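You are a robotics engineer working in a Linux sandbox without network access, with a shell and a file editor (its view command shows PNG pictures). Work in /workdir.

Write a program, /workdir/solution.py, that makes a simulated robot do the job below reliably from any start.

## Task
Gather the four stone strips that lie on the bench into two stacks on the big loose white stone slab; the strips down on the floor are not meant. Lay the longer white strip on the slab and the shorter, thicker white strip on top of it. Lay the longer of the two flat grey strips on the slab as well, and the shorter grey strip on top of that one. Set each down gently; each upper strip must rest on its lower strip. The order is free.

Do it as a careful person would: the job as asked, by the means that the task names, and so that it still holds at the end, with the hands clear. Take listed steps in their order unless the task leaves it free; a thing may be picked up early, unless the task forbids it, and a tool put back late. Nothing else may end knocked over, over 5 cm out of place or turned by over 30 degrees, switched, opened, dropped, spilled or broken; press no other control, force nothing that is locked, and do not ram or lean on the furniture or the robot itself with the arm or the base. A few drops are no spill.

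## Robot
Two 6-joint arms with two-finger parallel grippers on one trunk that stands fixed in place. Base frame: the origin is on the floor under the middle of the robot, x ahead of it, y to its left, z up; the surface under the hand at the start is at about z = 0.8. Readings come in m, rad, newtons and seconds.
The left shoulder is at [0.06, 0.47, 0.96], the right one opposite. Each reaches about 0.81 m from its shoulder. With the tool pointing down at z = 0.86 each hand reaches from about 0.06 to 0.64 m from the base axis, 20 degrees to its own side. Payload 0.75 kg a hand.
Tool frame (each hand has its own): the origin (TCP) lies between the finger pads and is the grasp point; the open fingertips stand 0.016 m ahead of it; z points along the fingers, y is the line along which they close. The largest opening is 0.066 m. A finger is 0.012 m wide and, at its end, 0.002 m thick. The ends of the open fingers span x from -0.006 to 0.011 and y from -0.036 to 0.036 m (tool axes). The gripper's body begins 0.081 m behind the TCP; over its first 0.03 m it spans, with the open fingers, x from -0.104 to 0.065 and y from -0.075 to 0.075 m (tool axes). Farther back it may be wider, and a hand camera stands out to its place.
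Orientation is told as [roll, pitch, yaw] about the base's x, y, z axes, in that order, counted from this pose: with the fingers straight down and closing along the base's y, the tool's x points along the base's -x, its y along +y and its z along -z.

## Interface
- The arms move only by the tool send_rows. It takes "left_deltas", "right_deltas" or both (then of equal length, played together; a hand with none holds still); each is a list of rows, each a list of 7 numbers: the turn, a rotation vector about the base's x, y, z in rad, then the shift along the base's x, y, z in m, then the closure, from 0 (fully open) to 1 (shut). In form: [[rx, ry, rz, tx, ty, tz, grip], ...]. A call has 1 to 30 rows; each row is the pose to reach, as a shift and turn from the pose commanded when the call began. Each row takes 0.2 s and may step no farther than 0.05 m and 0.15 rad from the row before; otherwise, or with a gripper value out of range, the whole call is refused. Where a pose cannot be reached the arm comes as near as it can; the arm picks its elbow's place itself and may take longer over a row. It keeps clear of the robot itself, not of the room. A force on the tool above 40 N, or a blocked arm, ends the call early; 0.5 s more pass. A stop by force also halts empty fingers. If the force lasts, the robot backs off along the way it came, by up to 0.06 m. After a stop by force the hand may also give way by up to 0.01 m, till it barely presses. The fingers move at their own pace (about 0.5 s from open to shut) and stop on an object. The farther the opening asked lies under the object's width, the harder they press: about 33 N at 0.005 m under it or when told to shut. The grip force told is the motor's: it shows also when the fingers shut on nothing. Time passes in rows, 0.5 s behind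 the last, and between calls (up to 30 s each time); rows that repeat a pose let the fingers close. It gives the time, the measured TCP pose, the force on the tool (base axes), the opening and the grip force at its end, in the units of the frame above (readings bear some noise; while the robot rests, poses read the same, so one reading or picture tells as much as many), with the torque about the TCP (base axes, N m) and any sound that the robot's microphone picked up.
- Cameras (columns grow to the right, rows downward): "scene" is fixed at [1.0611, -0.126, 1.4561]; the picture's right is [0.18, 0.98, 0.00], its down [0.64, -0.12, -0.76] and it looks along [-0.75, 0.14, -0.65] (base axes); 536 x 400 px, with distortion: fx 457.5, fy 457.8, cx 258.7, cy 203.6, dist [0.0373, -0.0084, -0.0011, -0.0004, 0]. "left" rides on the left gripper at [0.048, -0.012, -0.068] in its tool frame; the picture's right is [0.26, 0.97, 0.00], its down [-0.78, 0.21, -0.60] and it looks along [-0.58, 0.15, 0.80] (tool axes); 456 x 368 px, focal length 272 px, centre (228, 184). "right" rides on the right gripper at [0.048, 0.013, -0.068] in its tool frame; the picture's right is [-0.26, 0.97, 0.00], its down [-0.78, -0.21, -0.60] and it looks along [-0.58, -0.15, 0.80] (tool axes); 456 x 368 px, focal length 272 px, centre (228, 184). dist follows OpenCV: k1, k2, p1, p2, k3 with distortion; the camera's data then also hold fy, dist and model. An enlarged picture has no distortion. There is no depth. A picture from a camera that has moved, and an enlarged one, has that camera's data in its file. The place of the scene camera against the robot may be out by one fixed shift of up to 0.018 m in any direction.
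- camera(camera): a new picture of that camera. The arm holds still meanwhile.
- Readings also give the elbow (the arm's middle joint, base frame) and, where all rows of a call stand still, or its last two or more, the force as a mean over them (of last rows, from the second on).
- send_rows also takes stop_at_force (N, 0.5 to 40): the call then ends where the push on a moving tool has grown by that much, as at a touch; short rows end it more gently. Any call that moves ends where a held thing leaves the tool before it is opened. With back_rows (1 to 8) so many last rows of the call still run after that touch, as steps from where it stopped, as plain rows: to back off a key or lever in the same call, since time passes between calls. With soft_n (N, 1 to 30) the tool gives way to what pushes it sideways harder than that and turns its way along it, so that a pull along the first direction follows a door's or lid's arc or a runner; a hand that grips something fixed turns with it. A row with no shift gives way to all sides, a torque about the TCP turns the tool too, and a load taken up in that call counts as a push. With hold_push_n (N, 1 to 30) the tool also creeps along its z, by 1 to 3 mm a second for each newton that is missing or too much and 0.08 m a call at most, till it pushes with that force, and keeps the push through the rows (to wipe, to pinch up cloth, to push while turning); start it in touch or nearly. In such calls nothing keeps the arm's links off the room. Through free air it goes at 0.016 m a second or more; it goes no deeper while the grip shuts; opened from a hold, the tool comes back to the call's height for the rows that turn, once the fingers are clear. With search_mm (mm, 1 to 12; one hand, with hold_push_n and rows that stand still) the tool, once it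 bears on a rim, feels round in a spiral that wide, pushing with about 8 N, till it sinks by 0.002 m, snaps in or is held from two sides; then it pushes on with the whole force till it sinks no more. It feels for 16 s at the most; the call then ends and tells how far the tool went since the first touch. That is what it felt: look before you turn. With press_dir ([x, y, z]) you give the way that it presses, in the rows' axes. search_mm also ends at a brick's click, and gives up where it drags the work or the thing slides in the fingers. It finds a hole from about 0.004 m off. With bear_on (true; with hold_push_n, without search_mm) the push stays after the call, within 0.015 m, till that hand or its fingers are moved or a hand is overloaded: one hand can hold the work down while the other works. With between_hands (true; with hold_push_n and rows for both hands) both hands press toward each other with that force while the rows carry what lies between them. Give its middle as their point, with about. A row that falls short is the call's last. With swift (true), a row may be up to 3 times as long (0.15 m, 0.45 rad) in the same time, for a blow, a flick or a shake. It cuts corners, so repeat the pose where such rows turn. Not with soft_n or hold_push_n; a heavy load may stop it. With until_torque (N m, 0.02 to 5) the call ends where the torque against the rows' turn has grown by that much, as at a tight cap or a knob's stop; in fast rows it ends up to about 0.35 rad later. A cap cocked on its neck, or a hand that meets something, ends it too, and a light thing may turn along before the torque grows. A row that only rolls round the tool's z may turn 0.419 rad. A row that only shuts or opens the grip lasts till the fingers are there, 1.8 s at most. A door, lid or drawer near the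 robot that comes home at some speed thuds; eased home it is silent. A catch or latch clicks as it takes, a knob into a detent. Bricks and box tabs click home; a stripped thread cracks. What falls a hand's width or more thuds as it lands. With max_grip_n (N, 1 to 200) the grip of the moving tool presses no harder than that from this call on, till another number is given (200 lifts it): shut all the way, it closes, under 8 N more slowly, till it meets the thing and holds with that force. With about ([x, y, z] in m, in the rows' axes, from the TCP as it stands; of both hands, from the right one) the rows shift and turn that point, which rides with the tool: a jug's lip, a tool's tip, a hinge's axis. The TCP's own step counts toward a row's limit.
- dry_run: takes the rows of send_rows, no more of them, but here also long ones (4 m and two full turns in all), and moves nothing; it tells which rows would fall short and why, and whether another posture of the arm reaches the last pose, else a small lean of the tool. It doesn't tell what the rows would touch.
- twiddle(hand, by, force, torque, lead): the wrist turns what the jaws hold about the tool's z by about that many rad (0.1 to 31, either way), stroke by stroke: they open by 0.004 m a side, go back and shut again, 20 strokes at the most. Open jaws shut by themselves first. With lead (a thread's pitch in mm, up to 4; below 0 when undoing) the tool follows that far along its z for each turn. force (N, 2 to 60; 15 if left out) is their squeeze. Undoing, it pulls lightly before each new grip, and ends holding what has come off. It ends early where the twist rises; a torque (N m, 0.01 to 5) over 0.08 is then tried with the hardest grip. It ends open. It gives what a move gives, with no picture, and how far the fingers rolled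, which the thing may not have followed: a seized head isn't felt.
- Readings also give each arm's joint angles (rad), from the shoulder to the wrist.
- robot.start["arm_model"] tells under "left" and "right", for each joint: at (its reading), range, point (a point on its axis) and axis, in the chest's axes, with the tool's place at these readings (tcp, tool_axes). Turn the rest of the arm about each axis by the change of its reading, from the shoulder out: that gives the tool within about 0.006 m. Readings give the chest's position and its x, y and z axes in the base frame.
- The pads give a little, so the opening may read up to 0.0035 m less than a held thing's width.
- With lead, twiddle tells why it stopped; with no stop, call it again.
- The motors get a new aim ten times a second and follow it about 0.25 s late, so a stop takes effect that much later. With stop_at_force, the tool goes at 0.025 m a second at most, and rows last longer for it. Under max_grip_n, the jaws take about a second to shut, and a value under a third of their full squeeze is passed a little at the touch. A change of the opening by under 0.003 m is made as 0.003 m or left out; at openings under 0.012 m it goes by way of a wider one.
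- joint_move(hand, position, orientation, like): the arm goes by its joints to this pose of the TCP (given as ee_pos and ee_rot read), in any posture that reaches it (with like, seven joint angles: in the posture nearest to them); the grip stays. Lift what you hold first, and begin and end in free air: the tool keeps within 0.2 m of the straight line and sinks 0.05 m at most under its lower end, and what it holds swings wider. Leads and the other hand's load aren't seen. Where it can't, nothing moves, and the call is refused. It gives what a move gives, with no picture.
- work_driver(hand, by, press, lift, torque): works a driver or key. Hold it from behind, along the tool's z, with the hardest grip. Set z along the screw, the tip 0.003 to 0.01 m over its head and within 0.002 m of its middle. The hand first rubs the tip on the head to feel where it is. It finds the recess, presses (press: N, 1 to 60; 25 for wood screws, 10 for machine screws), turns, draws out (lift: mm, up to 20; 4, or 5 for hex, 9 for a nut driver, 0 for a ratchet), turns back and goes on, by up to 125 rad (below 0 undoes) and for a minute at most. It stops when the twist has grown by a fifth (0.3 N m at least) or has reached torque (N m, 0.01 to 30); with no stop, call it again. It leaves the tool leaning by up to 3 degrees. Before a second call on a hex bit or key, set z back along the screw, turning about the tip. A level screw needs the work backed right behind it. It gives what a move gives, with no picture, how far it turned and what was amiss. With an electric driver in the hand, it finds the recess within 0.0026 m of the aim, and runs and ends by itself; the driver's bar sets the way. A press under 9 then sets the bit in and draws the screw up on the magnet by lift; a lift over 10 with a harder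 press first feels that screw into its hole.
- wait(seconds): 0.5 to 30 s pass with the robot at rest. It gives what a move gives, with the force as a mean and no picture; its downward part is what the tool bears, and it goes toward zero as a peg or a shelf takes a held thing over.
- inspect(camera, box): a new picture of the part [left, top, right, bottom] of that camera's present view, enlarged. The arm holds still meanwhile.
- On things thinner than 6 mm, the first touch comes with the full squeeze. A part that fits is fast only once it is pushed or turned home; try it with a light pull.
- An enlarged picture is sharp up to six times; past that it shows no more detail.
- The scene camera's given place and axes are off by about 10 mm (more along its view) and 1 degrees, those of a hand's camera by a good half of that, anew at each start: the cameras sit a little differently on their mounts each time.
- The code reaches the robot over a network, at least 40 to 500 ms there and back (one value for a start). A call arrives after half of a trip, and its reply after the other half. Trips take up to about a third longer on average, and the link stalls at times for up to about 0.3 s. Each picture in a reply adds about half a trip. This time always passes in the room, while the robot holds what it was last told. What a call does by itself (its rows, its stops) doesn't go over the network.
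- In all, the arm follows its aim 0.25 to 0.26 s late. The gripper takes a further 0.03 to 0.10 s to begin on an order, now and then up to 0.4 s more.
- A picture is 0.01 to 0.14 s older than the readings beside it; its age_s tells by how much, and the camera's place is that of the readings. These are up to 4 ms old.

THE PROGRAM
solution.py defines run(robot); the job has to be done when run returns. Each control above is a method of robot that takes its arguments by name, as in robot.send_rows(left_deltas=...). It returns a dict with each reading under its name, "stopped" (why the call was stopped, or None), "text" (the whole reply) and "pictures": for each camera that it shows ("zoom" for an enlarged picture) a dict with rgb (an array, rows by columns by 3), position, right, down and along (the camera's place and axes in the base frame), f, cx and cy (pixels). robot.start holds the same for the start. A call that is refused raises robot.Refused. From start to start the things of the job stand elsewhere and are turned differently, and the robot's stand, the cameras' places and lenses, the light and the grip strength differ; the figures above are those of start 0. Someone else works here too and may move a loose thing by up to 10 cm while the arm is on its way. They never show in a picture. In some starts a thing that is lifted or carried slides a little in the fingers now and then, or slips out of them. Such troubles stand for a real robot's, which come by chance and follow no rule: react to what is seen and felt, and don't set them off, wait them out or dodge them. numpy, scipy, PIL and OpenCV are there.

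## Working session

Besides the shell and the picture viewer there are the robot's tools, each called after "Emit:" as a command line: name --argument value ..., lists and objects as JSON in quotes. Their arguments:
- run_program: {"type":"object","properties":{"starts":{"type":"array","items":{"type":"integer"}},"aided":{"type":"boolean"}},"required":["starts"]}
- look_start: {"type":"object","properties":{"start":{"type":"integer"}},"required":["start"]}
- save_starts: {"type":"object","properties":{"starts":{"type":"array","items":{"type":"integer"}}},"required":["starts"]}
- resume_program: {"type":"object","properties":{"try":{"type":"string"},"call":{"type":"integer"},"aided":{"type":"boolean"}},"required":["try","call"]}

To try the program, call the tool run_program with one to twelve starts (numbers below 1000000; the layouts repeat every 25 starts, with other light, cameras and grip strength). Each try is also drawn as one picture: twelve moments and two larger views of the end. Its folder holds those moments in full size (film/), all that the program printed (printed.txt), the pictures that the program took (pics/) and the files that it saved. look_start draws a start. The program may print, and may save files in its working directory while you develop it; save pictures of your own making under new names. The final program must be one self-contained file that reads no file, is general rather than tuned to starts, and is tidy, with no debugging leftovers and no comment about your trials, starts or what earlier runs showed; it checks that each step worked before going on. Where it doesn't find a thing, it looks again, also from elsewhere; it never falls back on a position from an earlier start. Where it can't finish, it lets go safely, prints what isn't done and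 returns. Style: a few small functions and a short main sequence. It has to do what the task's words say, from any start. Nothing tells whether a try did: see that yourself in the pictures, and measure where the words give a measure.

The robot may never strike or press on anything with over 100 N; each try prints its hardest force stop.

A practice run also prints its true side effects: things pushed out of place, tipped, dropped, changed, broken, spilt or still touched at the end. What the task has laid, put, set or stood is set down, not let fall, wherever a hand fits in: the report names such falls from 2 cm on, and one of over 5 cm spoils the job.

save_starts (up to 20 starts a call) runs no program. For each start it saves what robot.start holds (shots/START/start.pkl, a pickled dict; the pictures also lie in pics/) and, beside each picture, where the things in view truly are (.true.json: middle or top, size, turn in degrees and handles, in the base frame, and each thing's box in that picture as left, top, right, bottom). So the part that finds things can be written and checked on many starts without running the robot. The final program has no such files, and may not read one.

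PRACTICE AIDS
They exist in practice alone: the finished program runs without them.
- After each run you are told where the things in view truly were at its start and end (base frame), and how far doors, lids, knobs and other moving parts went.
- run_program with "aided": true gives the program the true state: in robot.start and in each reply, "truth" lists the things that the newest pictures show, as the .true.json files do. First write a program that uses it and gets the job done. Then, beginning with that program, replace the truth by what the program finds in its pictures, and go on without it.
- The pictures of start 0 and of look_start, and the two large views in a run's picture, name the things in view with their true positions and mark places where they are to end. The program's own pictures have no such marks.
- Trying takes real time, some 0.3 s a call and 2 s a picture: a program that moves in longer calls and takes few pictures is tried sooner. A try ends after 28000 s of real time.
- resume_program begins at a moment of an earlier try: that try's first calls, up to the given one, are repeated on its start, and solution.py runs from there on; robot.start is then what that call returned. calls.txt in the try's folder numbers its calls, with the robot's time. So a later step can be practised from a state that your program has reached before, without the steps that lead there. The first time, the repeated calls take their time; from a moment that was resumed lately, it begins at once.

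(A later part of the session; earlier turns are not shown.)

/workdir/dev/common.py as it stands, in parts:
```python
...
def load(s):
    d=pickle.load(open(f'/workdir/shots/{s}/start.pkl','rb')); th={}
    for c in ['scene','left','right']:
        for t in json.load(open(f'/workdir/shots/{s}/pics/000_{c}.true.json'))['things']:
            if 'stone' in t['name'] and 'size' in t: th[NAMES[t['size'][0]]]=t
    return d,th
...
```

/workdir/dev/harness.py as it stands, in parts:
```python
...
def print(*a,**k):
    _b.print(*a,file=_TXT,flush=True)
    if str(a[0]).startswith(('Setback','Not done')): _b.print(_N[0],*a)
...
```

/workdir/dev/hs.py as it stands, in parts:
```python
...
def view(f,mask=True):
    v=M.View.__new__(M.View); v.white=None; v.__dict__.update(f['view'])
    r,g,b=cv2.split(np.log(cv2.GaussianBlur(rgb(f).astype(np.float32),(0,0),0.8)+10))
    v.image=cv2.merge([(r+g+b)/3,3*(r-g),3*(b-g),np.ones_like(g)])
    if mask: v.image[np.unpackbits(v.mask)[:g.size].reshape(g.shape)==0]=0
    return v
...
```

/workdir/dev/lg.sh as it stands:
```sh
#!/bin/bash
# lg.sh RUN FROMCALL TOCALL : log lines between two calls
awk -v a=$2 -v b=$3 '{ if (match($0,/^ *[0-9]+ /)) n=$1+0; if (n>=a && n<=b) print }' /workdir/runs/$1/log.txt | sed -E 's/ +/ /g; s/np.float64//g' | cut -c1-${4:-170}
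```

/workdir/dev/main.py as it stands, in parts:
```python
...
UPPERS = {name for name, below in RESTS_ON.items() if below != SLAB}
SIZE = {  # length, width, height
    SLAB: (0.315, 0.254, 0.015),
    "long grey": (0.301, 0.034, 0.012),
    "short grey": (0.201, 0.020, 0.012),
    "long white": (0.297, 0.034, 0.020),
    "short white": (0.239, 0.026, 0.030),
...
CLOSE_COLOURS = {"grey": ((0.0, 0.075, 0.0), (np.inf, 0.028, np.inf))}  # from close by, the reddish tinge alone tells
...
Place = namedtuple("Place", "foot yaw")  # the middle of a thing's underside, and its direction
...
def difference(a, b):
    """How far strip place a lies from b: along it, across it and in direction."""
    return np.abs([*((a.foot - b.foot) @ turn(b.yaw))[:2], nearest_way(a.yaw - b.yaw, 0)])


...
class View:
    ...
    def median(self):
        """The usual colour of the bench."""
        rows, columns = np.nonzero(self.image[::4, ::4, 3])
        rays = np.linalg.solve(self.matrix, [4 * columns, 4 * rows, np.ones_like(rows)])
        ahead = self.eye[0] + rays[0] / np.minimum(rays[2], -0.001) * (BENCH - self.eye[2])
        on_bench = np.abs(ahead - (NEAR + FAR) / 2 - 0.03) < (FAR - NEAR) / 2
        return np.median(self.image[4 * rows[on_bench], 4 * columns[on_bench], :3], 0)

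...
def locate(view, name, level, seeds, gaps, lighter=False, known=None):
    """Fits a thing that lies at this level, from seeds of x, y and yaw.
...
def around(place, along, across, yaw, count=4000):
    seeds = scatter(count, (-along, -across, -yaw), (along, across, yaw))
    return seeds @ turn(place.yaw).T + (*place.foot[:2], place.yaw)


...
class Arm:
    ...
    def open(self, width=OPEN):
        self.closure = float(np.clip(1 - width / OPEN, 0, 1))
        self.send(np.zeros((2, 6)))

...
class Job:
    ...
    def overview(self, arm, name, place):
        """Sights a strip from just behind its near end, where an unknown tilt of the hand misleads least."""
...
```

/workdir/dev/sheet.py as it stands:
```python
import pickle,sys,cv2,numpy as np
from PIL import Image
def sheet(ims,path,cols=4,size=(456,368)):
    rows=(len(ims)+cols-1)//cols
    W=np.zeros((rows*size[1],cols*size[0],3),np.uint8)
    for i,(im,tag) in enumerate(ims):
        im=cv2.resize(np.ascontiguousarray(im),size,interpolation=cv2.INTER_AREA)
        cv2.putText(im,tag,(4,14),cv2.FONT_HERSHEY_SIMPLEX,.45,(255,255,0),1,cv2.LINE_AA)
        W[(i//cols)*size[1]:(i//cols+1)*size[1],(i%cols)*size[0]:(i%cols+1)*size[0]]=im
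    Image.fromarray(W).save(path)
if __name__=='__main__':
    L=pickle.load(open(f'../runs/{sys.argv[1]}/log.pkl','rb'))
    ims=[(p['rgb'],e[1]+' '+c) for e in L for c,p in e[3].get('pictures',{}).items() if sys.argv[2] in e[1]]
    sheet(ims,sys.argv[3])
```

```bash
cd /workdir/dev; ./lg.sh 026_start209 300 452 170 | grep -v "feel_down\|withdraw\|long white\|short white"; echo ......; ./lg.sh 026_start209 505 578 190 | grep -v "feel_down"
```

```text
303 right survey.search.go tip [ 0.2209 -0.0528 1.0429] yaw 0.2 err [-16. 10. 3.] [ 0.9 -2.8 -7.1] F [ -6.4 -16.9 -9.7] w 0.0658 
306 right survey.search.go tip [ 0.2181 -0.1484 1.0512] yaw -0.3 err [-2. -2. -5.] [-1.9 1.6 1.2] F [ 6.5 15.4 6.4] w 0.0658 
309 right survey.search.go tip [ 0.2207 -0.2469 1.0533] yaw 0.0 err [ 9. -5. 0.] [0.7 3.1 3.3] F [ 6.9 11.6 4.4] w 0.0658 
312 right survey.search.go tip [ 0.2187 -0.3532 1.0541] yaw 0.2 err [7. 7. 3.] [-1.3 -3.2 4.1] F [9.3 7.7 4.7] w 0.0658 
315 right survey.search.go tip [ 0.2181 -0.4521 1.0518] yaw 0.3 err [9. 0. 5.] [-1.9 -2.1 1.8] F [10.4 1.9 5.2] w 0.0658 
318 right survey.search.go tip [ 0.2224 -0.5518 1.0485] yaw 0.0 err [ 3. 9. -0.] [ 2.4 -1.8 -1.5] F [-8.2 4.8 -7.1] w 0.0658 
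322 right survey.look_closer.overview.go tip [0.258 0.0408 0.9196] yaw -34.5 err [-30. 6. 6.] [ 0.5 -0.7 -10.3] F [-11.8 -21.8 -4.6] w 0.0658 
 fit#269 survey.look_closer.overview.locate ['long grey'] [ 0.3506 -0.0285 0.815 ] yaw -34.6 score 0.35/0.90 tilt [2.4 3.6] 0.4s
 fit#270 survey.look_closer.locate ['short grey'] [ 0.3583 -0.0944 0.815 ] yaw -31.8 score 0.32/1.00 tilt [2.3 6.3] 0.6s
 slab [0.3889 0.0467 0.8 ] 87.2 truth [0.388, 0.038, 0.807] 88.0 tilt 0
 long grey [ 0.361 -0.0224 0.815 ] -33.3 truth [0.36, -0.031, 0.821] -33.0 tilt 0
 short grey [ 0.3687 -0.0883 0.815 ] -31.8 truth [0.352, -0.077, 0.825] -28.0 tilt 90
=== PICK short grey
326 right pick.overview.go tip [ 0.2558 -0.0347 0.9222] yaw -31.6 err [-24. 2. 4.] [-0.1 -3.9 -7.8] F [ -6.4 -15.8 -4.5] w 0.0658 
 fit#271 pick.overview.locate ['short grey'] [ 0.3389 -0.0675 0.815 ] yaw -28.5 score 0.20/1.00 tilt [-2.2 -4.4] 0.3s
330 right pick.hover.go tip [ 0.3385 -0.0704 0.8443] yaw -28.6 err [-12. 7. -1.] [-0.4 -2.9 -7.7] F [0.4 1.8 5.6] w 0.0437 
331 right pick.hover.go tip [ 0.3381 -0.0705 0.8447] yaw -28.6 err [-11. 14. -1.] [-0.7 -3. -7.3] F [ 2. 0.2 -8.1] w 0.0437 
332 right pick.hover.go tip [ 0.338 -0.0677 0.8511] yaw -28.6 err [-3. 1. -1.] [-0.8 -0.2 -0.9] F [ 0.9 0.5 -8.8] w 0.0437 
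 fit#272 pick.hover.locate ['short grey'] [ 0.3463 -0.0719 0.815 ] yaw -28.2 score 0.15/0.73 tilt [-3.7 -5.2] 0.1s
 CHANGE short grey 0.0 call 335
341 right pick.drag_free.rise tip [ 0.3506 -0.0683 0.8853] yaw -28.1 err [-9. 7. -0.] [ 1.3 0.9 -1.6] F [ 1.5 1.1 -7.5] w 0.0437 
343 right pick.drag_free.tap.go tip [ 0.3476 -0.07 0.8633] yaw -28.1 err [ 8. -9. 1.] [0.2 0.2 6.3] F [0.6 0.5 4.9] w 0.0 
344 right pick.drag_free.tap.go tip [ 0.3475 -0.0683 0.8568] yaw -28.2 err [4. 1. 0.] [ 0.2 1.9 -0.2] F [ -9.4 -12.3 1.8] w 0.0 
 TRUTH short grey [0.352, -0.077, 0.825] -28.0 tilt 88 [0.815, 0.835]
 TRUTH short grey [0.354, -0.073, 0.826] -28.0 tilt 67 [0.815, 0.838]
 TRUTH short grey [0.355, -0.072, 0.827] -28.0 tilt 57 [0.815, 0.838]
 TRUTH short grey [0.354, -0.074, 0.826] -28.0 tilt 69 [0.815, 0.838]
 TRUTH short grey [0.349, -0.083, 0.821] -26.0 tilt 180 [0.815, 0.827]
350 SEND {'hold_push_n': 10, 'press_dir': [0, 0, -1]} moved [-23.8684 -37.9699 -31.2997] F [ 7.5 10.2 -0.6] None
351 right pick.drag_free.rise tip [ 0.3316 -0.0961 0.8753] yaw -28.0 err [ 32. -20. 2.] [ 5.4 7.6 10. ] F [ 0.6 0.9 -8.8] w 0.0 
Setback: a finger landed on something beside the short grey strip.
359 right survey.look_closer.overview.go tip [0.2542 0.037 0.9201] yaw -34.5 err [-25. 6. 6.] [-3.7 -4.4 -9.8] F [-11.1 -20.9 -3.8] w 0.0661 
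 fit#298 survey.look_closer.overview.locate ['long grey'] [ 0.3422 -0.029 0.815 ] yaw -34.0 score 0.30/0.90 tilt [4.1 1.1] 0.4s
 fit#299 survey.look_closer.locate ['short grey'] [ 0.3554 -0.0876 0.815 ] yaw -29.3 score 0.35/0.86 tilt [-1.2 6.2] 0.7s
 slab [0.3889 0.0469 0.8 ] 87.2 truth [0.388, 0.038, 0.807] 88.0 tilt 0
 long grey [ 0.3613 -0.0225 0.815 ] -33.4 truth [0.361, -0.031, 0.821] -33.0 tilt 0
 short grey [ 0.3744 -0.0811 0.815 ] -29.3 truth [0.349, -0.083, 0.821] -26.0 tilt 180
=== PICK short grey
363 right pick.overview.go tip [ 0.2519 -0.0332 0.9249] yaw -28.8 err [-25. 4. 8.] [ 1.7 -4.5 -5.1] F [ -6.9 -16.5 -3.3] w 0.0661 
 fit#300 pick.overview.locate ['short grey'] [ 0.3382 -0.0833 0.815 ] yaw -26.9 score 0.28/1.00 tilt [ 1.2 -4.1] 0.3s
367 right pick.hover.go tip [ 0.3365 -0.0889 0.8462] yaw -27.1 err [-22. 9. -4.] [-1.7 -5.5 -5.8] F [0.5 1.9 5.6] w 0.0441 
368 right pick.hover.go tip [ 0.3394 -0.0847 0.849 ] yaw -26.6 err [-2. 7. 5.] [ 1.2 -1.4 -3. ] F [ 5.6 7.4 -5.1] w 0.0441 
 fit#301 pick.hover.locate ['short grey'] [ 0.3444 -0.0797 0.815 ] yaw -27.1 score 0.24/0.69 tilt [ 1. -3.9] 0.2s
 CHANGE short grey 0.0 call 371
372 right pick.hover.go tip [ 0.3416 -0.0839 0.8495] yaw -27.0 err [-11. 9. 2.] [-2.8 -4.2 -2.5] F [-10.5 -14.3 0.4] w 0.0441 
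373 right pick.hover.go tip [ 0.3447 -0.0786 0.8531] yaw -27.2 err [ 4. 0. -2.] [0.3 1.1 1.1] F [ -8.1 -10.3 1.9] w 0.0441 
 fit#302 pick.hover.locate ['short grey'] [ 0.3405 -0.079 0.815 ] yaw -25.7 score 0.21/0.68 tilt [ 1.3 -5.6] 0.2s
 CHANGE short grey 0.0 call 376
 TRUTH short grey [0.347, -0.086, 0.821] -25.0 tilt 180 [0.815, 0.827]
 grip Grip(name='short grey', lean=(0.0), hang=(0.000394032003989353)) offset [-0.0362 -0.0022 0. ] mount [-0.0065 0.0012 0.0062]
Setback: the short grey strip slipped out of the fingers.
393 right survey.look_closer.overview.go tip [0.2554 0.0317 0.9215] yaw -34.2 err [-21. 1. -1.] [-1. -8. -8.4] F [-10.5 -19.6 -3.7] w 0.0661 
 fit#328 survey.look_closer.overview.locate ['long grey'] [ 0.3419 -0.022 0.815 ] yaw -34.3 score 0.30/0.88 tilt [1.2 1.9] 0.4s
 fit#329 survey.look_closer.locate ['short grey'] [ 0.3524 -0.0929 0.815 ] yaw -28.9 score 0.34/0.96 tilt [0. 5.5] 0.7s
 slab [0.3889 0.0466 0.8 ] 87.6 truth [0.388, 0.038, 0.807] 88.0 tilt 0
 short grey [ 0.3712 -0.0941 0.815 ] -28.9 truth [0.346, -0.086, 0.821] -25.0 tilt 180
 long grey [ 0.3607 -0.0232 0.815 ] -32.8 truth [0.361, -0.031, 0.821] -33.0 tilt 0
=== PICK short grey
397 right pick.overview.go tip [ 0.2451 -0.0385 0.9218] yaw -28.5 err [-25. 6. 7.] [-1.8 -3.8 -8.2] F [ -6.5 -16.4 -2.9] w 0.0661 
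 fit#330 pick.overview.locate ['short grey'] [ 0.3484 -0.0849 0.815 ] yaw -26.1 score 0.34/1.00 tilt [0.6 0.2] 0.3s
401 right pick.hover.go tip [ 0.3451 -0.0915 0.8477] yaw -26.3 err [-18. 16. -3.] [-3.3 -6.6 -4.3] F [-2.5 -0.6 5.4] w 0.0441 
402 right pick.hover.go tip [ 0.3467 -0.0862 0.8471] yaw -25.9 err [-4. 2. 4.] [-1.8 -1.4 -4.9] F [ -8.1 -12.6 2.1] w 0.0441 
403 right pick.hover.go tip [ 0.3502 -0.081 0.8546] yaw -26.0 err [ 6. -4. 2.] [1.7 3.9 2.6] F [-4.3 -3.1 -6. ] w 0.0441 
 fit#331 pick.hover.locate ['short grey'] [ 0.3465 -0.084 0.815 ] yaw -25.9 score 0.25/0.68 tilt [ 0.6 -0.6] 0.2s
 CHANGE short grey 0.0 call 406
 grip Grip(name='short grey', lean=(0.0), hang=0.0) offset [-0.0228 0.0093 0. ] mount [-0.0065 0.0012 0.0062]
 TRUTH short grey [0.347, -0.085, 0.859] -25.0 tilt 179 [0.853, 0.866]
415 right carry.go tip [ 0.348 -0.0823 0.8536] yaw -25.9 err [-8. 4. -1.] [ 1.5 1.7 -3.4] F [ 0.7 1.2 -10.9] w 0.0192 
 TRUTH short grey [0.356, -0.058, 0.871] -27.0 tilt 180 [0.864, 0.878]
416 right carry.go tip [ 0.358 -0.0555 0.8651] yaw -27.8 err [11. -9. 3.] [2.3 2.4 8.1] F [-11.9 -16.3 -2. ] w 0.0192 
 TRUTH short grey [0.356, -0.059, 0.865] -27.0 tilt 180 [0.858, 0.871]
417 right carry.go tip [ 0.357 -0.0558 0.8588] yaw -28.2 err [ 3. -3. -4.] [1.3 2.1 1.8] F [1.7 1.9 4.4] w 0.0192 
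 TRUTH short grey [0.364, -0.034, 0.862] -33.0 tilt 179 [0.855, 0.869]
418 right carry.go tip [ 0.3648 -0.0316 0.8566] yaw -34.2 err [-7. -1. 2.] [-0.1 0.3 -0.4] F [-12.3 -18.2 -2. ] w 0.0192 
 CHANGE long grey 0.0 call 419
 TRUTH short grey [0.363, -0.036, 0.849] -34.0 tilt 179 [0.843, 0.856]
 TRUTH short grey [0.364, -0.035, 0.839] -34.0 tilt 179 [0.832, 0.846]
 TRUTH short grey [0.364, -0.035, 0.834] -33.0 tilt 179 [0.828, 0.841]
 short grey [ 0.3607 -0.0232 0.827 ] -32.8 truth [0.365, -0.034, 0.833] -34.0 tilt 180
 long grey [ 0.3607 -0.0232 0.815 ] -32.8 truth [0.361, -0.03, 0.821] -33.0 tilt 0
 slab [0.3894 0.0468 0.8 ] 87.1 truth [0.388, 0.038, 0.807] 88.0 tilt 0
433 right check.go tip [ 0.3639 -0.0363 0.9089] yaw -33.9 err [-20. 8. 7.] [ -1.6 -4.3 -10.1] F [-13.7 -18.9 -2.2] w 0.0661 
435 right check.tap.go tip [ 0.3669 -0.036 0.8659] yaw -34.6 err [-7. 5. -5.] [ 1.4 -4. -3.1] F [0.9 2.5 5.9] w 0.0 
436 right check.tap.go tip [ 0.3652 -0.0329 0.8668] yaw -34.7 err [-9. 3. -6.] [-0.3 -0.9 -2.2] F [-13.1 -18.7 -1.8] w 0.0 
445 right check.rise tip [ 0.3661 -0.0332 0.8914] yaw -34.2 err [-17. 12. -2.] [ 1.4 -1. -7.6] F [ 0.7 1.7 -8.4] w 0.0 
 short grey [ 0.3607 -0.0232 0.827 ] -32.8 truth [0.364, -0.036, 0.833] -34.0 tilt 180
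 long grey [ 0.3607 -0.0232 0.815 ] -32.8 truth [0.361, -0.03, 0.821] -33.0 tilt 0
 slab [0.3894 0.0469 0.8 ] 87.1 truth [0.388, 0.038, 0.807] 88.0 tilt 0
......
505 left carry.go tip [0.4951 0.2872 0.8416] yaw 6.8 err [5. 3. 2.] [-0.9 -0.2 -0.5] F [-20.6 9.2 -5.7] w 0.0339 
Setback: the place for the long white strip has changed.
 TRUTH long white [0.491, 0.289, 0.835] -176.0 tilt 1 [0.823, 0.848]
 TRUTH long white [0.49, 0.29, 0.825] -176.0 tilt 1 [0.815, 0.836]
 TRUTH long white [0.491, 0.289, 0.82] -177.0 tilt 4 [0.8, 0.839]
 TRUTH long white [0.492, 0.295, 0.817] -176.0 tilt 29 [0.8, 0.834]
513 left withdraw.rise tip [0.4985 0.2869 0.8725] yaw 7.0 err [ 3. -2. 2.] [ 4.2 -0.9 0.6] F [ -3.3 1.5 -10. ] w 0.0539 
515 left withdraw.go tip [0.2359 0.2987 1.0427] yaw 0.0 err [-12. -23. -0.] [ 5.9 -1.3 12.7] F [ 9.6 -7.7 4.7] w 0.0658 
518 SURVEY {'slab': [0.45], 'long white': [0.41, 0.11, 0.41, 0.41, 0.11, 0.41], 'short white': [0.13, 0.16, 0.46, 0.37, 0.16, 0.46]} checked set()
 short grey [ 0.3607 -0.0232 0.827 ] -32.8 truth [0.372, 0.035, 0.833] -25.0 tilt 180
 long grey [ 0.3607 -0.0232 0.815 ] -32.8 truth [0.369, 0.041, 0.821] -24.0 tilt 0
 slab [0.3867 0.1225 0.8 ] 96.2 truth [0.385, 0.112, 0.807] 97.0 tilt 0
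 short white [0.4181 0.4706 0.8 ] 85.6 truth [0.413, 0.45, 0.815] 86.0 tilt 0
 long white [0.4941 0.3131 0.8 ] -175.7 truth [0.492, 0.295, 0.817] -176.0 tilt 29
=== PICK long grey
519 right pick.overview.go tip [0.2553 0.0368 0.9233] yaw -34.3 err [-20. -1. 6.] [-2.3 -4.6 -6.6] F [-12.5 -21. -4.4] w 0.0661 
 fit#374 pick.overview.locate ['long grey'] [0.367 0.0404 0.815 ] yaw -25.8 score 0.24/0.70 tilt [0.1 0.4] 0.4s
523 right pick.hover.go tip [0.3694 0.0384 0.8489] yaw -23.5 err [-12. 13. 31.] [-0.7 -0.4 -3.1] F [ -6.5 -19.9 0.3] w 0.0581 
 fit#375 pick.hover.locate ['long grey'] [0.3682 0.0442 0.815 ] yaw -24.2 score 0.14/0.63 tilt [0.1 0.1] 0.2s
 CHANGE long grey 0.0 call 526
527 right pick.hover.go tip [0.3712 0.0432 0.8527] yaw -24.3 err [ 5. -0. 1.] [-0.2 0.3 0.7] F [-10. -28.6 -0.8] w 0.0581 
 fit#376 pick.hover.locate ['long grey'] [0.3682 0.0443 0.815 ] yaw -25.1 score 0.13/0.63 tilt [-0.6 0.9] 0.2s
 CHANGE long grey 0.0 call 530
 grip Grip(name='long grey', lean=(0.5235987755982988), hang=(0.005962166115699108)) offset [0.0063 0.0636 0. ] mount [-0.0065 0.0012 0.0062]
 TRUTH long grey [0.367, 0.037, 0.867] -24.0 tilt 1 [0.861, 0.874]
 TRUTH short grey [0.371, 0.033, 0.879] -25.0 tilt 179 [0.873, 0.885]
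538 right carry.go tip [0.3708 0.0396 0.867 ] yaw -24.9 err [-12. 12. -5.] [-0.5 -3.3 -7.9] F [ -4.1 -11. -2.5] w 0.0339 
 TRUTH long grey [0.366, 0.038, 0.87] -24.0 tilt 1 [0.864, 0.877]
 TRUTH short grey [0.37, 0.034, 0.882] -25.0 tilt 179 [0.876, 0.888]
539 right carry.go tip [0.369 0.0402 0.8699] yaw -24.9 err [-10. 11. -4.] [-2.3 -2.6 -5. ] F [-1.8 -5.2 -1.3] w 0.0339 
540 right carry.go tip [0.3685 0.0407 0.8704] yaw -24.6 err [-12. 9. -0.] [ 3. -13.7 -4.5] F [-0.9 -3.5 1.1] w 0.0339 
541 right carry.go tip [0.3667 0.0419 0.8701] yaw -24.4 err [-13. 10. 3.] [ 1.2 -12.5 -4.8] F [-1.1 -3.8 -0.8] w 0.0339 
542 right carry.go tip [0.3662 0.0424 0.8698] yaw -24.3 err [-10. 11. 6.] [ 0.7 -12.1 -5.1] F [-1.2 -2.8 -0.7] w 0.0339 
543 right carry.go tip [0.3663 0.0425 0.87 ] yaw -24.4 err [-9. 13. 5.] [ 6.5 -23.6 -5. ] F [-0.4 -0.9 -0.9] w 0.0339 
544 right carry.go tip [0.3649 0.0434 0.8698] yaw -24.8 err [-6. 8. 0.] [ 5.1 -22.6 -5.1] F [-1. -2.1 -0.9] w 0.0339 
545 right carry.go tip [0.3646 0.0436 0.8698] yaw -24.8 err [-6. 8. 0.] [ 4.8 -22.4 -5.1] F [-0.6 -1.9 -0.7] w 0.0339 
 TRUTH long grey [0.351, 0.077, 0.89] -5.0 tilt 1 [0.882, 0.898]
 TRUTH short grey [0.356, 0.074, 0.902] -6.0 tilt 179 [0.895, 0.909]
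546 right carry.go tip [0.3539 0.0812 0.8904] yaw -6.7 err [ 15. 9. -20.] [-0.4 2.4 15.4] F [ 7.8 21.4 6. ] w 0.0339 
 TRUTH long grey [0.348, 0.079, 0.888] -3.0 tilt 2 [0.877, 0.899]
 TRUTH short grey [0.354, 0.076, 0.9] -4.0 tilt 178 [0.891, 0.909]
547 right carry.go tip [0.3513 0.0831 0.8883] yaw -5.0 err [11. 31. 7.] [-3. 4.3 13.3] F [ 5.5 18.3 5.2] w 0.0339 
548 right carry.go tip [0.3514 0.0832 0.8882] yaw -5.1 err [12. 31. 6.] [-2.9 4.4 13.2] F [ 5.4 16.8 3.1] w 0.0339 
 TRUTH long grey [0.352, 0.084, 0.881] 12.0 tilt 7 [0.858, 0.905]
 TRUTH short grey [0.359, 0.083, 0.893] 10.0 tilt 173 [0.875, 0.91]
549 right carry.go tip [0.3552 0.0891 0.8808] yaw 11.2 err [-66. 99. -86.] [ 6.8 -2.5 5.8] F [2.8 7.6 2.4] w 0.0339 
 TRUTH long grey [0.354, 0.087, 0.88] 16.0 tilt 7 [0.856, 0.905]
 TRUTH short grey [0.361, 0.087, 0.892] 14.0 tilt 173 [0.873, 0.91]
550 right carry.go tip [0.3567 0.0925 0.8797] yaw 15.3 err [-75. 103. -15.] [8.3 0.9 4.8] F [1.1 6.8 2. ] w 0.0339 
 TRUTH long grey [0.347, 0.099, 0.884] 18.0 tilt 5 [0.866, 0.902]
 TRUTH short grey [0.354, 0.099, 0.896] 17.0 tilt 175 [0.882, 0.909]
551 right carry.go tip [0.3503 0.1043 0.8838] yaw 18.3 err [-69. 52. 32.] [ 1.9 12.7 8.9] F [ 3.9 11. 2.6] w 0.0339 
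 TRUTH long grey [0.347, 0.112, 0.879] 35.0 tilt 7 [0.854, 0.905]
 TRUTH short grey [0.354, 0.114, 0.89] 33.0 tilt 173 [0.871, 0.909]
552 right carry.go tip [0.3491 0.1195 0.8784] yaw 33.7 err [-96. 89. -35.] [ 7. 15.2 3.4] F [ 0.5 2.1 -0.2] w 0.0339 
553 right carry.go tip [0.349 0.1197 0.8779] yaw 33.8 err [-94. 93. -31.] [ 6.9 15.4 2.9] F [0.6 3.3 0.5] w 0.0339 
554 right carry.go tip [0.3491 0.1197 0.8776] yaw 33.8 err [-94. 93. -31.] [ 7. 15.4 2.6] F [2.3 5. 0.3] w 0.0339 stopped in row 4 (right hand): the arm was blocked; the commanded pose is no
555 right carry.go tip [0.3491 0.1197 0.8775] yaw 33.8 err [-109. 76. -379.] [13.7 3. 2.5] F [1.6 5.5 0.1] w 0.0339 
556 right carry.go tip [0.3491 0.1197 0.8775] yaw 33.8 err [-109. 76. -379.] [13.7 3. 2.5] F [ 2.5 5.7 -0.6] w 0.0339 
557 right carry.go tip [0.3491 0.1196 0.8774] yaw 33.8 err [-109. 76. -379.] [13.7 2.9 2.4] F [2. 6. 0.4] w 0.0339 
 CHANGE slab 0.02 call 558
 TRUTH long grey [0.344, 0.106, 0.85] 34.0 tilt 11 [0.815, 0.884]
 TRUTH short grey [0.351, 0.108, 0.861] 33.0 tilt 169 [0.836, 0.886]
 TRUTH long grey [0.339, 0.126, 0.875] 56.0 tilt 9 [0.846, 0.904]
 TRUTH short grey [0.346, 0.13, 0.886] 55.0 tilt 171 [0.864, 0.908]
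561 right carry.go tip [0.3403 0.1338 0.8736] yaw 53.8 err [-124. 96. -15.] [ 4.9 17.1 -1.4] F [ -5.2 -11.6 -20.1] w 0.0339 
562 right carry.go tip [0.3403 0.1342 0.8748] yaw 53.8 err [-121. 98. -14.] [ 4.8 17.4 -0.2] F [ -5.6 -12.6 -18.9] w 0.0339 
 TRUTH long grey [0.344, 0.121, 0.877] 56.0 tilt 9 [0.848, 0.906]
 TRUTH short grey [0.35, 0.126, 0.888] 55.0 tilt 171 [0.866, 0.91]
563 right carry.go tip [0.3445 0.1294 0.8757] yaw 55.3 err [-152. 60. -11.] [ 9. 12.7 0.7] F [ -6.6 -18.1 -27.1] w 0.0339 
564 right carry.go tip [0.3444 0.1295 0.8768] yaw 55.3 err [-151. 59. -11.] [ 3.1 24.4 1.8] F [ -7.8 -18. -25.6] w 0.0339 
565 right carry.go tip [0.3447 0.1296 0.8774] yaw 55.3 err [-149. 58. -11.] [ 3.5 24.5 2.4] F [ -8.1 -18.9 -25.6] w 0.0339 
566 right carry.go tip [0.3444 0.1297 0.8784] yaw 55.3 err [-147. 58. -10.] [ 3.2 24.5 3.4] F [ -8. -19.7 -25.4] w 0.0339 
567 right carry.go tip [0.3446 0.1298 0.8792] yaw 55.3 err [-147. 58. -10.] [-2.4 36.2 4.2] F [ -8.8 -20.4 -25.6] w 0.0339 
568 right carry.go tip [0.3443 0.1301 0.8802] yaw 55.4 err [-145. 57. -8.] [-2.7 36.6 5.3] F [ -8.6 -20.5 -24.8] w 0.0339 
569 right carry.go tip [0.3444 0.13 0.8813] yaw 55.4 err [-144. 56. -8.] [-2.6 36.5 6.4] F [ -8.2 -20.8 -25.4] w 0.0339 
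Setback: the right arm didn't get to where it was sent.
 TRUTH long grey [0.342, 0.121, 0.821] 55.0 tilt 0 [0.815, 0.827]
 TRUTH short grey [0.348, 0.126, 0.833] 52.0 tilt 180 [0.827, 0.839]
574 right withdraw.go tip [ 0.4244 -0.2038 1.2119] yaw -2.3 err [-220. -495. -93.] [194.4 96.2 181.9] F [-2.6 -3.3 0. ] w 0.0658 stopped in row 21 (right hand): the arm was blocked; the comm
Setback: the right arm didn't get to where it was sent.
575 right withdraw.go tip [ 0.4244 -0.2033 1.2116] yaw -2.3 err [-221. -495. -93.] [194.4 96.7 181.6] F [-2.4 -3.2 1.6] w 0.0658 
576 right withdraw.go tip [ 0.4246 -0.2029 1.211 ] yaw -2.7 err [-222. -494. -100.] [194.6 97.1 181. ] F [-3.3 -5.3 -2. ] w 0.0658 
577 right withdraw.go tip [ 0.4247 -0.2028 1.2107] yaw -2.7 err [-224. -494. -100.] [194.7 97.2 180.7] F [-3. -3.6 -0.6] w 0.0658 
Setback: the right arm didn't get to where it was sent.
578 right withdraw.go tip [ 0.4249 -0.2026 1.2103] yaw -2.6 err [-223. -492. -98.] [194.9 97.4 180.3] F [-2.1 -3. -0.7] w 0.0658 
```

```bash
cd /workdir/dev; ./lg.sh 026_start206 322 372 170 | grep -v "withdraw\| grey"; python - <<'E'
import pickle
L,F=pickle.load(open('../runs/026_start206/log.pkl','rb'))
for i in range(340,347):
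    n,w,kw,r=L[i]
    print(i+1,n,w,r.get('left_grip_width'),r.get('left_grasp_force'),r.get('left_ee_pos'))
import numpy as np
s=pickle.load(open('../shots/0/start.pkl','rb'))
for k in('left','right'): print(np.round(s['arm_model'][k]['range'],2).tolist(), s[k+'_joint angles'])
E
```

```text
322 right check.rise tip [0.3756 0.0838 0.8878] yaw 56.0 err [-15. 10. 0.] [-0.5 -2.1 -1.1] F [ 7.8 13.2 -5. ] w 0.0 
 slab [0.4379 0.1283 0.8 ] 19.8 truth [0.441, 0.14, 0.807] 20.0 tilt 0
 short white [0.3759 0.4017 0.8 ] 172.2 truth [0.381, 0.414, 0.815] 172.0 tilt 0
 long white [0.4041 0.3332 0.8 ] 173.0 truth [0.416, 0.344, 0.817] -7.0 tilt 29
=== PICK long white
330 left pick.overview.go tip [0.253 0.4291 0.9144] yaw -7.1 err [ 3. 12. -1.] [-1.8 -0.9 -0.6] F [-0.9 -0.9 7.2] w 0.0656 
 fit#170 pick.overview.locate ['long white'] [0.4193 0.409 0.8 ] yaw -6.7 score 0.51/1.00 tilt [0.3 4.7] 0.3s
334 left pick.hover.go tip [0.4185 0.4079 0.8428] yaw -6.6 err [-1. 7. 3.] [-0.8 -1. -2.2] F [-10.6 1.6 2.5] w 0.0576 
 fit#171 pick.hover.locate ['long white'] [0.4148 0.4105 0.8 ] yaw -6.0 score 0.22/0.60 tilt [-0.6 4.8] 0.2s
 CHANGE long white 0.0 call 337
338 left pick.feel_down tip [0.4129 0.4107 0.8299] yaw -6.0 err [-1. 6. -1.] [-1.9 0.2 -2.7] F [ 1.7 -1. 5.9] w 0.0576 
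339 left pick.feel_down tip [0.4115 0.4111 0.8171] yaw -5.8 err [-1. 11. 3.] [-3.3 0.6 -2.8] F [ 1.4 -0.4 6.2] w 0.0576 
340 left pick.feel_down tip [0.4142 0.4126 0.8085] yaw -5.7 err [5. 4. 5.] [-0.6 2.1 -1.8] F [1.7 0.7 6.2] w 0.0576 
341 left pick.feel_down tip [0.4126 0.4105 0.8029] yaw -5.8 err [5. 2. 2.] [-2.2 -0. -2.2] F [ 2.7 -0.4 6.7] w 0.0576 
342 left pick.feel_down tip [0.4138 0.4098 0.8008] yaw -6.6 err [ -4. 3. -11.] [-1. -0.7 0.5] F [-17. 1.1 9.8] w 0.0576 
343 left pick.feel_down tip [0.4141 0.4097 0.8007] yaw -6.7 err [ -4. 4. -13.] [-0.7 -0.8 2.5] F [-16.2 2. 16.5] w 0.0576 
Setback: the fingers didn't shut on the long white strip.
 slab [0.438 0.1282 0.8 ] 20.0 truth [0.441, 0.14, 0.807] 20.0 tilt 0
 long white [0.4039 0.3333 0.8 ] 173.0 truth [0.416, 0.344, 0.817] -7.0 tilt 29
 short white [0.3759 0.4028 0.8 ] -7.5 truth [0.381, 0.415, 0.815] 172.0 tilt 0
=== PICK long white
354 left pick.overview.go tip [0.2524 0.4269 0.9193] yaw -7.3 err [-8. 5. -5.] [-2.2 -3.1 4.3] F [-0.1 -1.9 6.8] w 0.0656 
 fit#185 pick.overview.locate ['long white'] [0.42 0.4108 0.8 ] yaw -6.3 score 0.51/1.00 tilt [-0.2 4.8] 0.3s
358 left pick.hover.go tip [0.4204 0.4106 0.8437] yaw -6.4 err [-7. 1. -1.] [ 0.4 -0.2 -1.3] F [-11.9 1.5 1.8] w 0.0576 
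 fit#186 pick.hover.locate ['long white'] [0.4171 0.4117 0.8 ] yaw -5.5 score 0.22/0.60 tilt [-0.6 5.6] 0.2s
 CHANGE long white 0.0 call 361
362 left pick.feel_down tip [0.4143 0.4123 0.83 ] yaw -5.8 err [ 0. 4. -6.] [-2.9 0.6 -2.9] F [ 2.5 -0.4 5.8] w 0.0576 
363 left pick.feel_down tip [0.4177 0.4123 0.8194] yaw -5.2 err [ 7. -4. 5.] [ 0.6 0.6 -0.6] F [ 0.3 -0.4 4.8] w 0.0576 
364 left pick.feel_down tip [0.4138 0.4122 0.8096] yaw -5.2 err [0. 5. 4.] [-3.3 0.5 -2. ] F [ 2.1 -1.6 5.9] w 0.0576 
365 left pick.feel_down tip [0.4162 0.412 0.8039] yaw -5.5 err [ 0. 3. -1.] [-0.9 0.3 -1.9] F [-10.9 1.6 4.3] w 0.0576 
366 left pick.feel_down tip [0.4205 0.4113 0.8014] yaw -5.6 err [ -3. -12. -3.] [ 3.4 -0.3 0.1] F [-1.3 -0.3 4.1] w 0.0576 
367 left pick.feel_down tip [0.4203 0.4116 0.8007] yaw -5.3 err [ -3. -12. 3.] [ 3.2 -0. 1.9] F [14.7 -1.5 12.5] w 0.0576 
Setback: the fingers didn't shut on the long white strip.
341 send_rows pick.feel_down.move 0.0576 0.0 [0.4156, 0.4101, 0.8189]
342 send_rows pick.feel_down.move 0.0576 0.1 [0.4168, 0.4095, 0.8168]
343 send_rows pick.feel_down.move 0.0576 0.0 [0.4172, 0.4094, 0.8167]
344 send_rows pick.feel_down.ease_off 0.0579 0.5 [0.4172, 0.4095, 0.8168]
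345 send_rows pick.feel_down.ease_off 0.0579 0.1 [0.4173, 0.4096, 0.8168]
346 send_rows pick.open 0.0256 32.7 [0.4185, 0.4106, 0.8168]
347 send_rows withdraw.let_go.open 0.0458 0.0 [0.4191, 0.4103, 0.8172]
[[-3.05, 3.05], [-1.82, 1.22], [0.0, 0.0], [0.03, 3.11], [-3.05, 3.05], [-1.83, 2.2], [-3.05, 3.05]] [0.892, 0.222, 0.0, 1.401, 0.0, 1.532, 0.89]
[[-3.05, 3.05], [-1.82, 1.22], [0.0, 0.0], [0.03, 3.11], [-3.05, 3.05], [-1.83, 2.2], [-3.05, 3.05]] [0.89, 0.213, 0.0, 1.321, 0.002, 1.614, 0.888]
```

```bash
cd /workdir/dev; cat > t31.py <<'E'
import pickle,glob,numpy as np,sys
from main import *
np.set_printoptions(suppress=True,linewidth=220,precision=3)
R=[]
for d in sorted(glob.glob('../runs/02[0-5]_*')):
    try: L,F=pickle.load(open(d+'/log.pkl','rb'))
    except Exception as e: continue
    if d[8:11]=='023': continue
    gripped=[i for i,(n,w,kw,r) in enumerate(L) if w.startswith('carry')]
    for i,f in enumerate(F):
        if f['where'].endswith('overview.locate') and gripped:
            n=f['parts'][0]; lo,hi,_=f['seeds']; c=(lo+hi)/2; t=f['truth'][n]
            e=difference(Place(*f['place']),Place(np.array(t['centre']),np.radians(t['yaw'])))
            p=difference(Place(*f['place']),Place(np.array([c[0],c[1],0]),c[2]))
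            if (e<(.04,.025,.2)).all(): R.append((d[8:],i,n,f['view']['call']>gripped[0],p))
for proven in(False,True):
    P=np.array([r[4] for r in R if r[3]==proven]); print(proven,len(P)); print(np.percentile(P,(50,90,98,100),axis=0))
print([(r[0],r[1],r[2],r[4]) for r in R if r[3] and (r[4][1]>.025 or r[4][0]>.035)])
E
python t31.py
```

```text
False 31
[[0.005 0.016 0.018]
 [0.02  0.029 0.086]
 [0.046 0.04  0.092]
 [0.057 0.041 0.094]]
True 159
[[0.005 0.004 0.017]
 [0.017 0.015 0.069]
 [0.025 0.027 0.092]
 [0.055 0.032 0.183]]
[('022_start157', 82, 'long white', array([0.007, 0.032, 0.028])), ('022_start159', 135, 'long white', array([0.003, 0.028, 0.085])), ('024_start184', 344, 'short white', array([0.012, 0.03 , 0.183])), ('025_start201', 135, 'short grey', array([0.055, 0.022, 0.003])), ('025_start201', 164, 'long white', array([0.015, 0.029, 0.016]))]
```

```bash
cd /workdir/dev; cat hs.py; cat show.py | head -40; cat > t32.py <<'E'
import pickle,numpy as np
from hs import *
from main import *
L,F=pickle.load(open('../runs/026_start206/log.pkl','rb'))
for i in(170,185):
    f=F[i]; v=view(f); lo,hi,_=f['seeds']; c=(lo+hi)/2; P=Place(np.array([c[0],c[1],.8]),c[2]); print(P)
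    for a in(.065,.045,.04,.03):
        s=locate(v,'long white',.8,around(P,.06,a,.15,28000),(.007,.003),True); print(a,s.place,round(s.score,2))
E
python t32.py; python show.py 026_start206 170 171; python show.py 026_start209 163 191 231 271 272 
```

```text
import pickle,numpy as np,cv2,main as M
from show import overlay
from sheet import sheet
np.set_printoptions(suppress=True,linewidth=220,precision=3)
cv2.setNumThreads(1)
H=pickle.load(open('/workdir/dev/handset.pkl','rb'))
def rgb(f): return cv2.imdecode(f['view']['png'],1)
def view(f,mask=True):
    v=M.View.__new__(M.View); v.white=None; v.__dict__.update(f['view'])
    r,g,b=cv2.split(np.log(cv2.GaussianBlur(rgb(f).astype(np.float32),(0,0),0.8)+10))
    v.image=cv2.merge([(r+g+b)/3,3*(r-g),3*(b-g),np.ones_like(g)])
    if mask: v.image[np.unpackbits(v.mask)[:g.size].reshape(g.shape)==0]=0
    return v
def get(run,i): return next(f for f in H if f['run'].endswith(run) and f['i']==i)
def draw(f,hull=None,text=''):
    g=dict(f,view=dict(f['view'],rgb=rgb(f))); return overlay(g,hull,1.0),f"{f['run'][1:3]}_{f['run'][9:]}#{f['i']} {f['parts'][0]} {text}"
# show.py RUN [filter|ids] : sheet of fits with the fitted outlines
import pickle,sys,cv2,numpy as np
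from sheet import sheet
def overlay(f,hull=None,gamma=.75):
    v=f['view']; im=(255*(v['rgb']/255.)**gamma).astype(np.uint8); m=np.unpackbits(v['mask'])[:im.shape[0]*im.shape[1]].reshape(im.shape[:2])
    im[m==0]=im[m==0]//2+np.uint8([0,40,0])
    H=f['hull'] if hull is None else hull; n=5 if f['parts'][0]=='slab' else 4
    for k in range(len(H)//n):
        X=H[k*n:k*n+n]; Y=np.concatenate([np.linspace(a,b,30) for a,b in zip(X,np.roll(X,-1,0))]); u=(Y-v['eye'])@v['matrix'].T; ok=u[:,2]>.01; uv=u[:,:2]/np.maximum(u[:,2:],.01)
        for i,(a,b,o) in enumerate(zip(uv[:-1],uv[1:],ok[:-1]&ok[1:])):
            if o and i%2==0 and np.abs(a).max()<2000 and np.abs(b).max()<2000: cv2.line(im,tuple(np.int32(a*16)),tuple(np.int32(b*16)),(255,0,0) if k%2 else (0,200,255),1,cv2.LINE_AA,4)
    return im
def fits(run): return pickle.load(open(f'/workdir/runs/{run}/log.pkl','rb'))[1]
if __name__=='__main__':
    ims=[]
    for run in sys.argv[1].split(','):
        for i,f in enumerate(fits(run)):
            if any((a.isdigit() and int(a)==i) or (not a.isdigit() and a in f['where']) for a in sys.argv[2:]):
                ims.append((overlay(f),f"{run[9:]}#{i} {f['where'][:14]} {f['parts'][-1]} {f['score']:.2f}/{f['share']:.2f}"))
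    print(len(ims)); sheet(ims[:20],'/tmp/a.png',4)
2
5Traceback (most recent call last):
  File "/workdir/dev/t32.py", line 6, in <module>
    f=F[i]; v=view(f); lo,hi,_=f['seeds']; c=(lo+hi)/2; P=Place(np.array([c[0],c[1],.8]),c[2]); print(P)
              ~~~~^^^
  File "/workdir/dev/hs.py", line 10, in view
    r,g,b=cv2.split(np.log(cv2.GaussianBlur(rgb(f).astype(np.float32),(0,0),0.8)+10))
                                            ~~~^^^
  File "/workdir/dev/hs.py", line 7, in rgb
    def rgb(f): return cv2.imdecode(f['view']['png'],1)
                                    ~~~~~~~~~^^^^^^^
KeyError: 'png'
```

View /tmp/a.png

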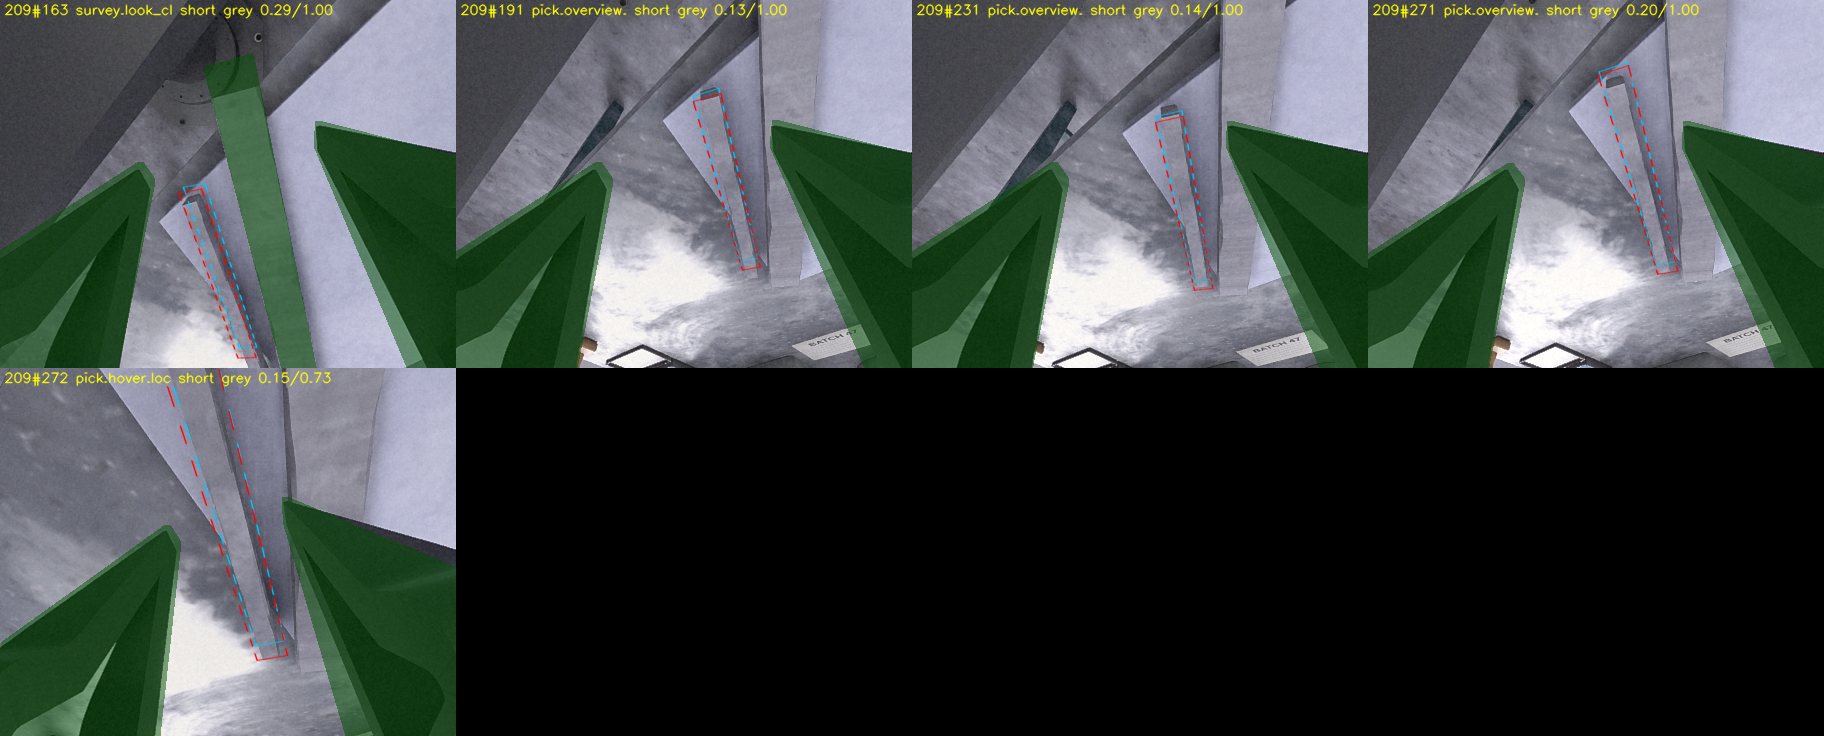

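```bash
cd /workdir/dev; export OMP_NUM_THREADS=1 OPENBLAS_NUM_THREADS=1; sed -i "s/def rgb(f): return cv2.imdecode(f\['view'\]\['png'\],1)/def rgb(f): return f['view']['rgb'] if 'rgb' in f['view'] else cv2.imdecode(f['view']['png'],1)/" hs.py; python t32.py
cat > t33.py <<'E'
import pickle,glob,numpy as np
from hs import *
from main import *
from multiprocessing import Pool
for n in UPPERS: SIZE['rolled '+n]=(SIZE[n][0],SIZE[n][2],SIZE[n][1])
def one(d):
    L,F=pickle.load(open(d+'/log.pkl','rb')); out=[]
    for i,f in enumerate(F):
        n=f['parts'][0]
        if f['where'].endswith('pick.overview.locate') and n in UPPERS and f['score']>.1:
            v=view(f); v.white,v.colours=v.median()+(.57,0,0),CLOSE_COLOURS; t=f['truth'][n]; P=Place(*f['place'])
            if (difference(P,Place(np.array(t['centre']),np.radians(t['yaw'])))>(.04,.025,.2)).any(): continue
            a,b=(locate(v,m,f['level'],around(P,.02,.012,.08),(.007,.003),f['a'][0] if f['a'] else True).score for m in(n,'rolled '+n))
            out.append((d[8:],i,n,t['tilt'],round(f['level'],3),round(float(a),2),round(float(b),2)))
    return out
if __name__=='__main__':
    with Pool(2) as p: R=sum(p.map(one,sorted(glob.glob('../runs/02[2346]_*')),1),[])
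    for n in UPPERS:
        up=[r for r in R if r[2]==n and not 45<r[3]<135]; d=np.array([r[6]-r[5] for r in up])
        print(n,len(up),'rolled - upright score when upright',np.percentile(d,(0,50,90,100)),[r for r in up if r[6]>r[5]-.03][:12])
        print('   on side',[r for r in R if r[2]==n and 45<r[3]<135])
E
timeout 560 python t33.py
```

```text
Place(foot=array([0.422, 0.409, 0.8  ]), yaw=np.float64(-0.1227982145848656))
0.065 Place(foot=array([0.42, 0.41, 0.8 ]), yaw=np.float64(-0.11649456890375684)) 0.51
0.045 Place(foot=array([0.419, 0.409, 0.8  ]), yaw=np.float64(-0.11769774652799903)) 0.51
0.04 Place(foot=array([0.419, 0.409, 0.8  ]), yaw=np.float64(-0.11779844935315947)) 0.51
0.03 Place(foot=array([0.419, 0.409, 0.8  ]), yaw=np.float64(-0.11805921653977629)) 0.51
Place(foot=array([0.422, 0.409, 0.8  ]), yaw=np.float64(-0.12287380156825198))
0.065 Place(foot=array([0.42, 0.41, 0.8 ]), yaw=np.float64(-0.11000458100372486)) 0.51
0.045 Place(foot=array([0.42, 0.41, 0.8 ]), yaw=np.float64(-0.11067929092782833)) 0.51
0.04 Place(foot=array([0.42, 0.41, 0.8 ]), yaw=np.float64(-0.11138365283547648)) 0.51
0.03 Place(foot=array([0.42 , 0.412, 0.8  ]), yaw=np.float64(-0.11092492008079226)) 0.51
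short grey 84 rolled - upright score when upright [-0.25 -0.21 -0.16 -0.03] []
   on side [('026_start208', 354, 'short grey', 90, np.float64(0.815), 0.36, 0.4), ('026_start209', 191, 'short grey', 90, np.float64(0.815), 0.13, 0.32), ('026_start209', 231, 'short grey', 90, np.float64(0.815), 0.15, 0.38), ('026_start209', 271, 'short grey', 90, np.float64(0.815), 0.2, 0.38)]
short white 62 rolled - upright score when upright [-0.01  0.    0.    0.05] [('022_start150', 123, 'short white', 0, np.float64(0.8), 0.51, 0.51), ('022_start152', 95, 'short white', 0, np.float64(0.8), 0.52, 0.51), ('022_start157', 98, 'short white', 0, np.float64(0.8), 0.51, 0.51), ('022_start159', 151, 'short white', 0, np.float64(0.8), 0.52, 0.51), ('022_start161', 96, 'short white', 0, np.float64(0.8), 0.46, 0.45), ('022_start162', 95, 'short white', 0, np.float64(0.8), 0.53, 0.52), ('022_start163', 97, 'short white', 0, np.float64(0.8), 0.51, 0.51), ('022_start164', 137, 'short white', 0, np.float64(0.8), 0.52, 0.51), ('022_start165', 112, 'short white', 0, np.float64(0.8), 0.5, 0.5), ('022_start166', 112, 'short white', 0, np.float64(0.8), 0.5, 0.49), ('022_start167', 113, 'short white', 0, np.float64(0.8), 0.52, 0.52), ('022_start168', 111, 'short white', 0, np.float64(0.8), 0.52, 0.52)]
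   on side [('023_start175', 438, 'short white', 90, np.float64(0.8), 0.48, 0.53), ('023_start178', 241, 'short white', 90, np.float64(0.8), 0.5, 0.54), ('023_start183', 202, 'short white', 92, np.float64(0.8), 0.33, 0.49), ('023_start183', 216, 'short white', 92, np.float64(0.8), 0.34, 0.49), ('023_start185', 191, 'short white', 93, np.float64(0.815), 0.47, 0.53), ('023_start185', 208, 'short white', 93, np.float64(0.815), 0.46, 0.53), ('023_start185', 223, 'short white', 90, np.float64(0.8), 0.47, 0.53), ('024_start175', 212, 'short white', 90, np.float64(0.8), 0.48, 0.52)]
```

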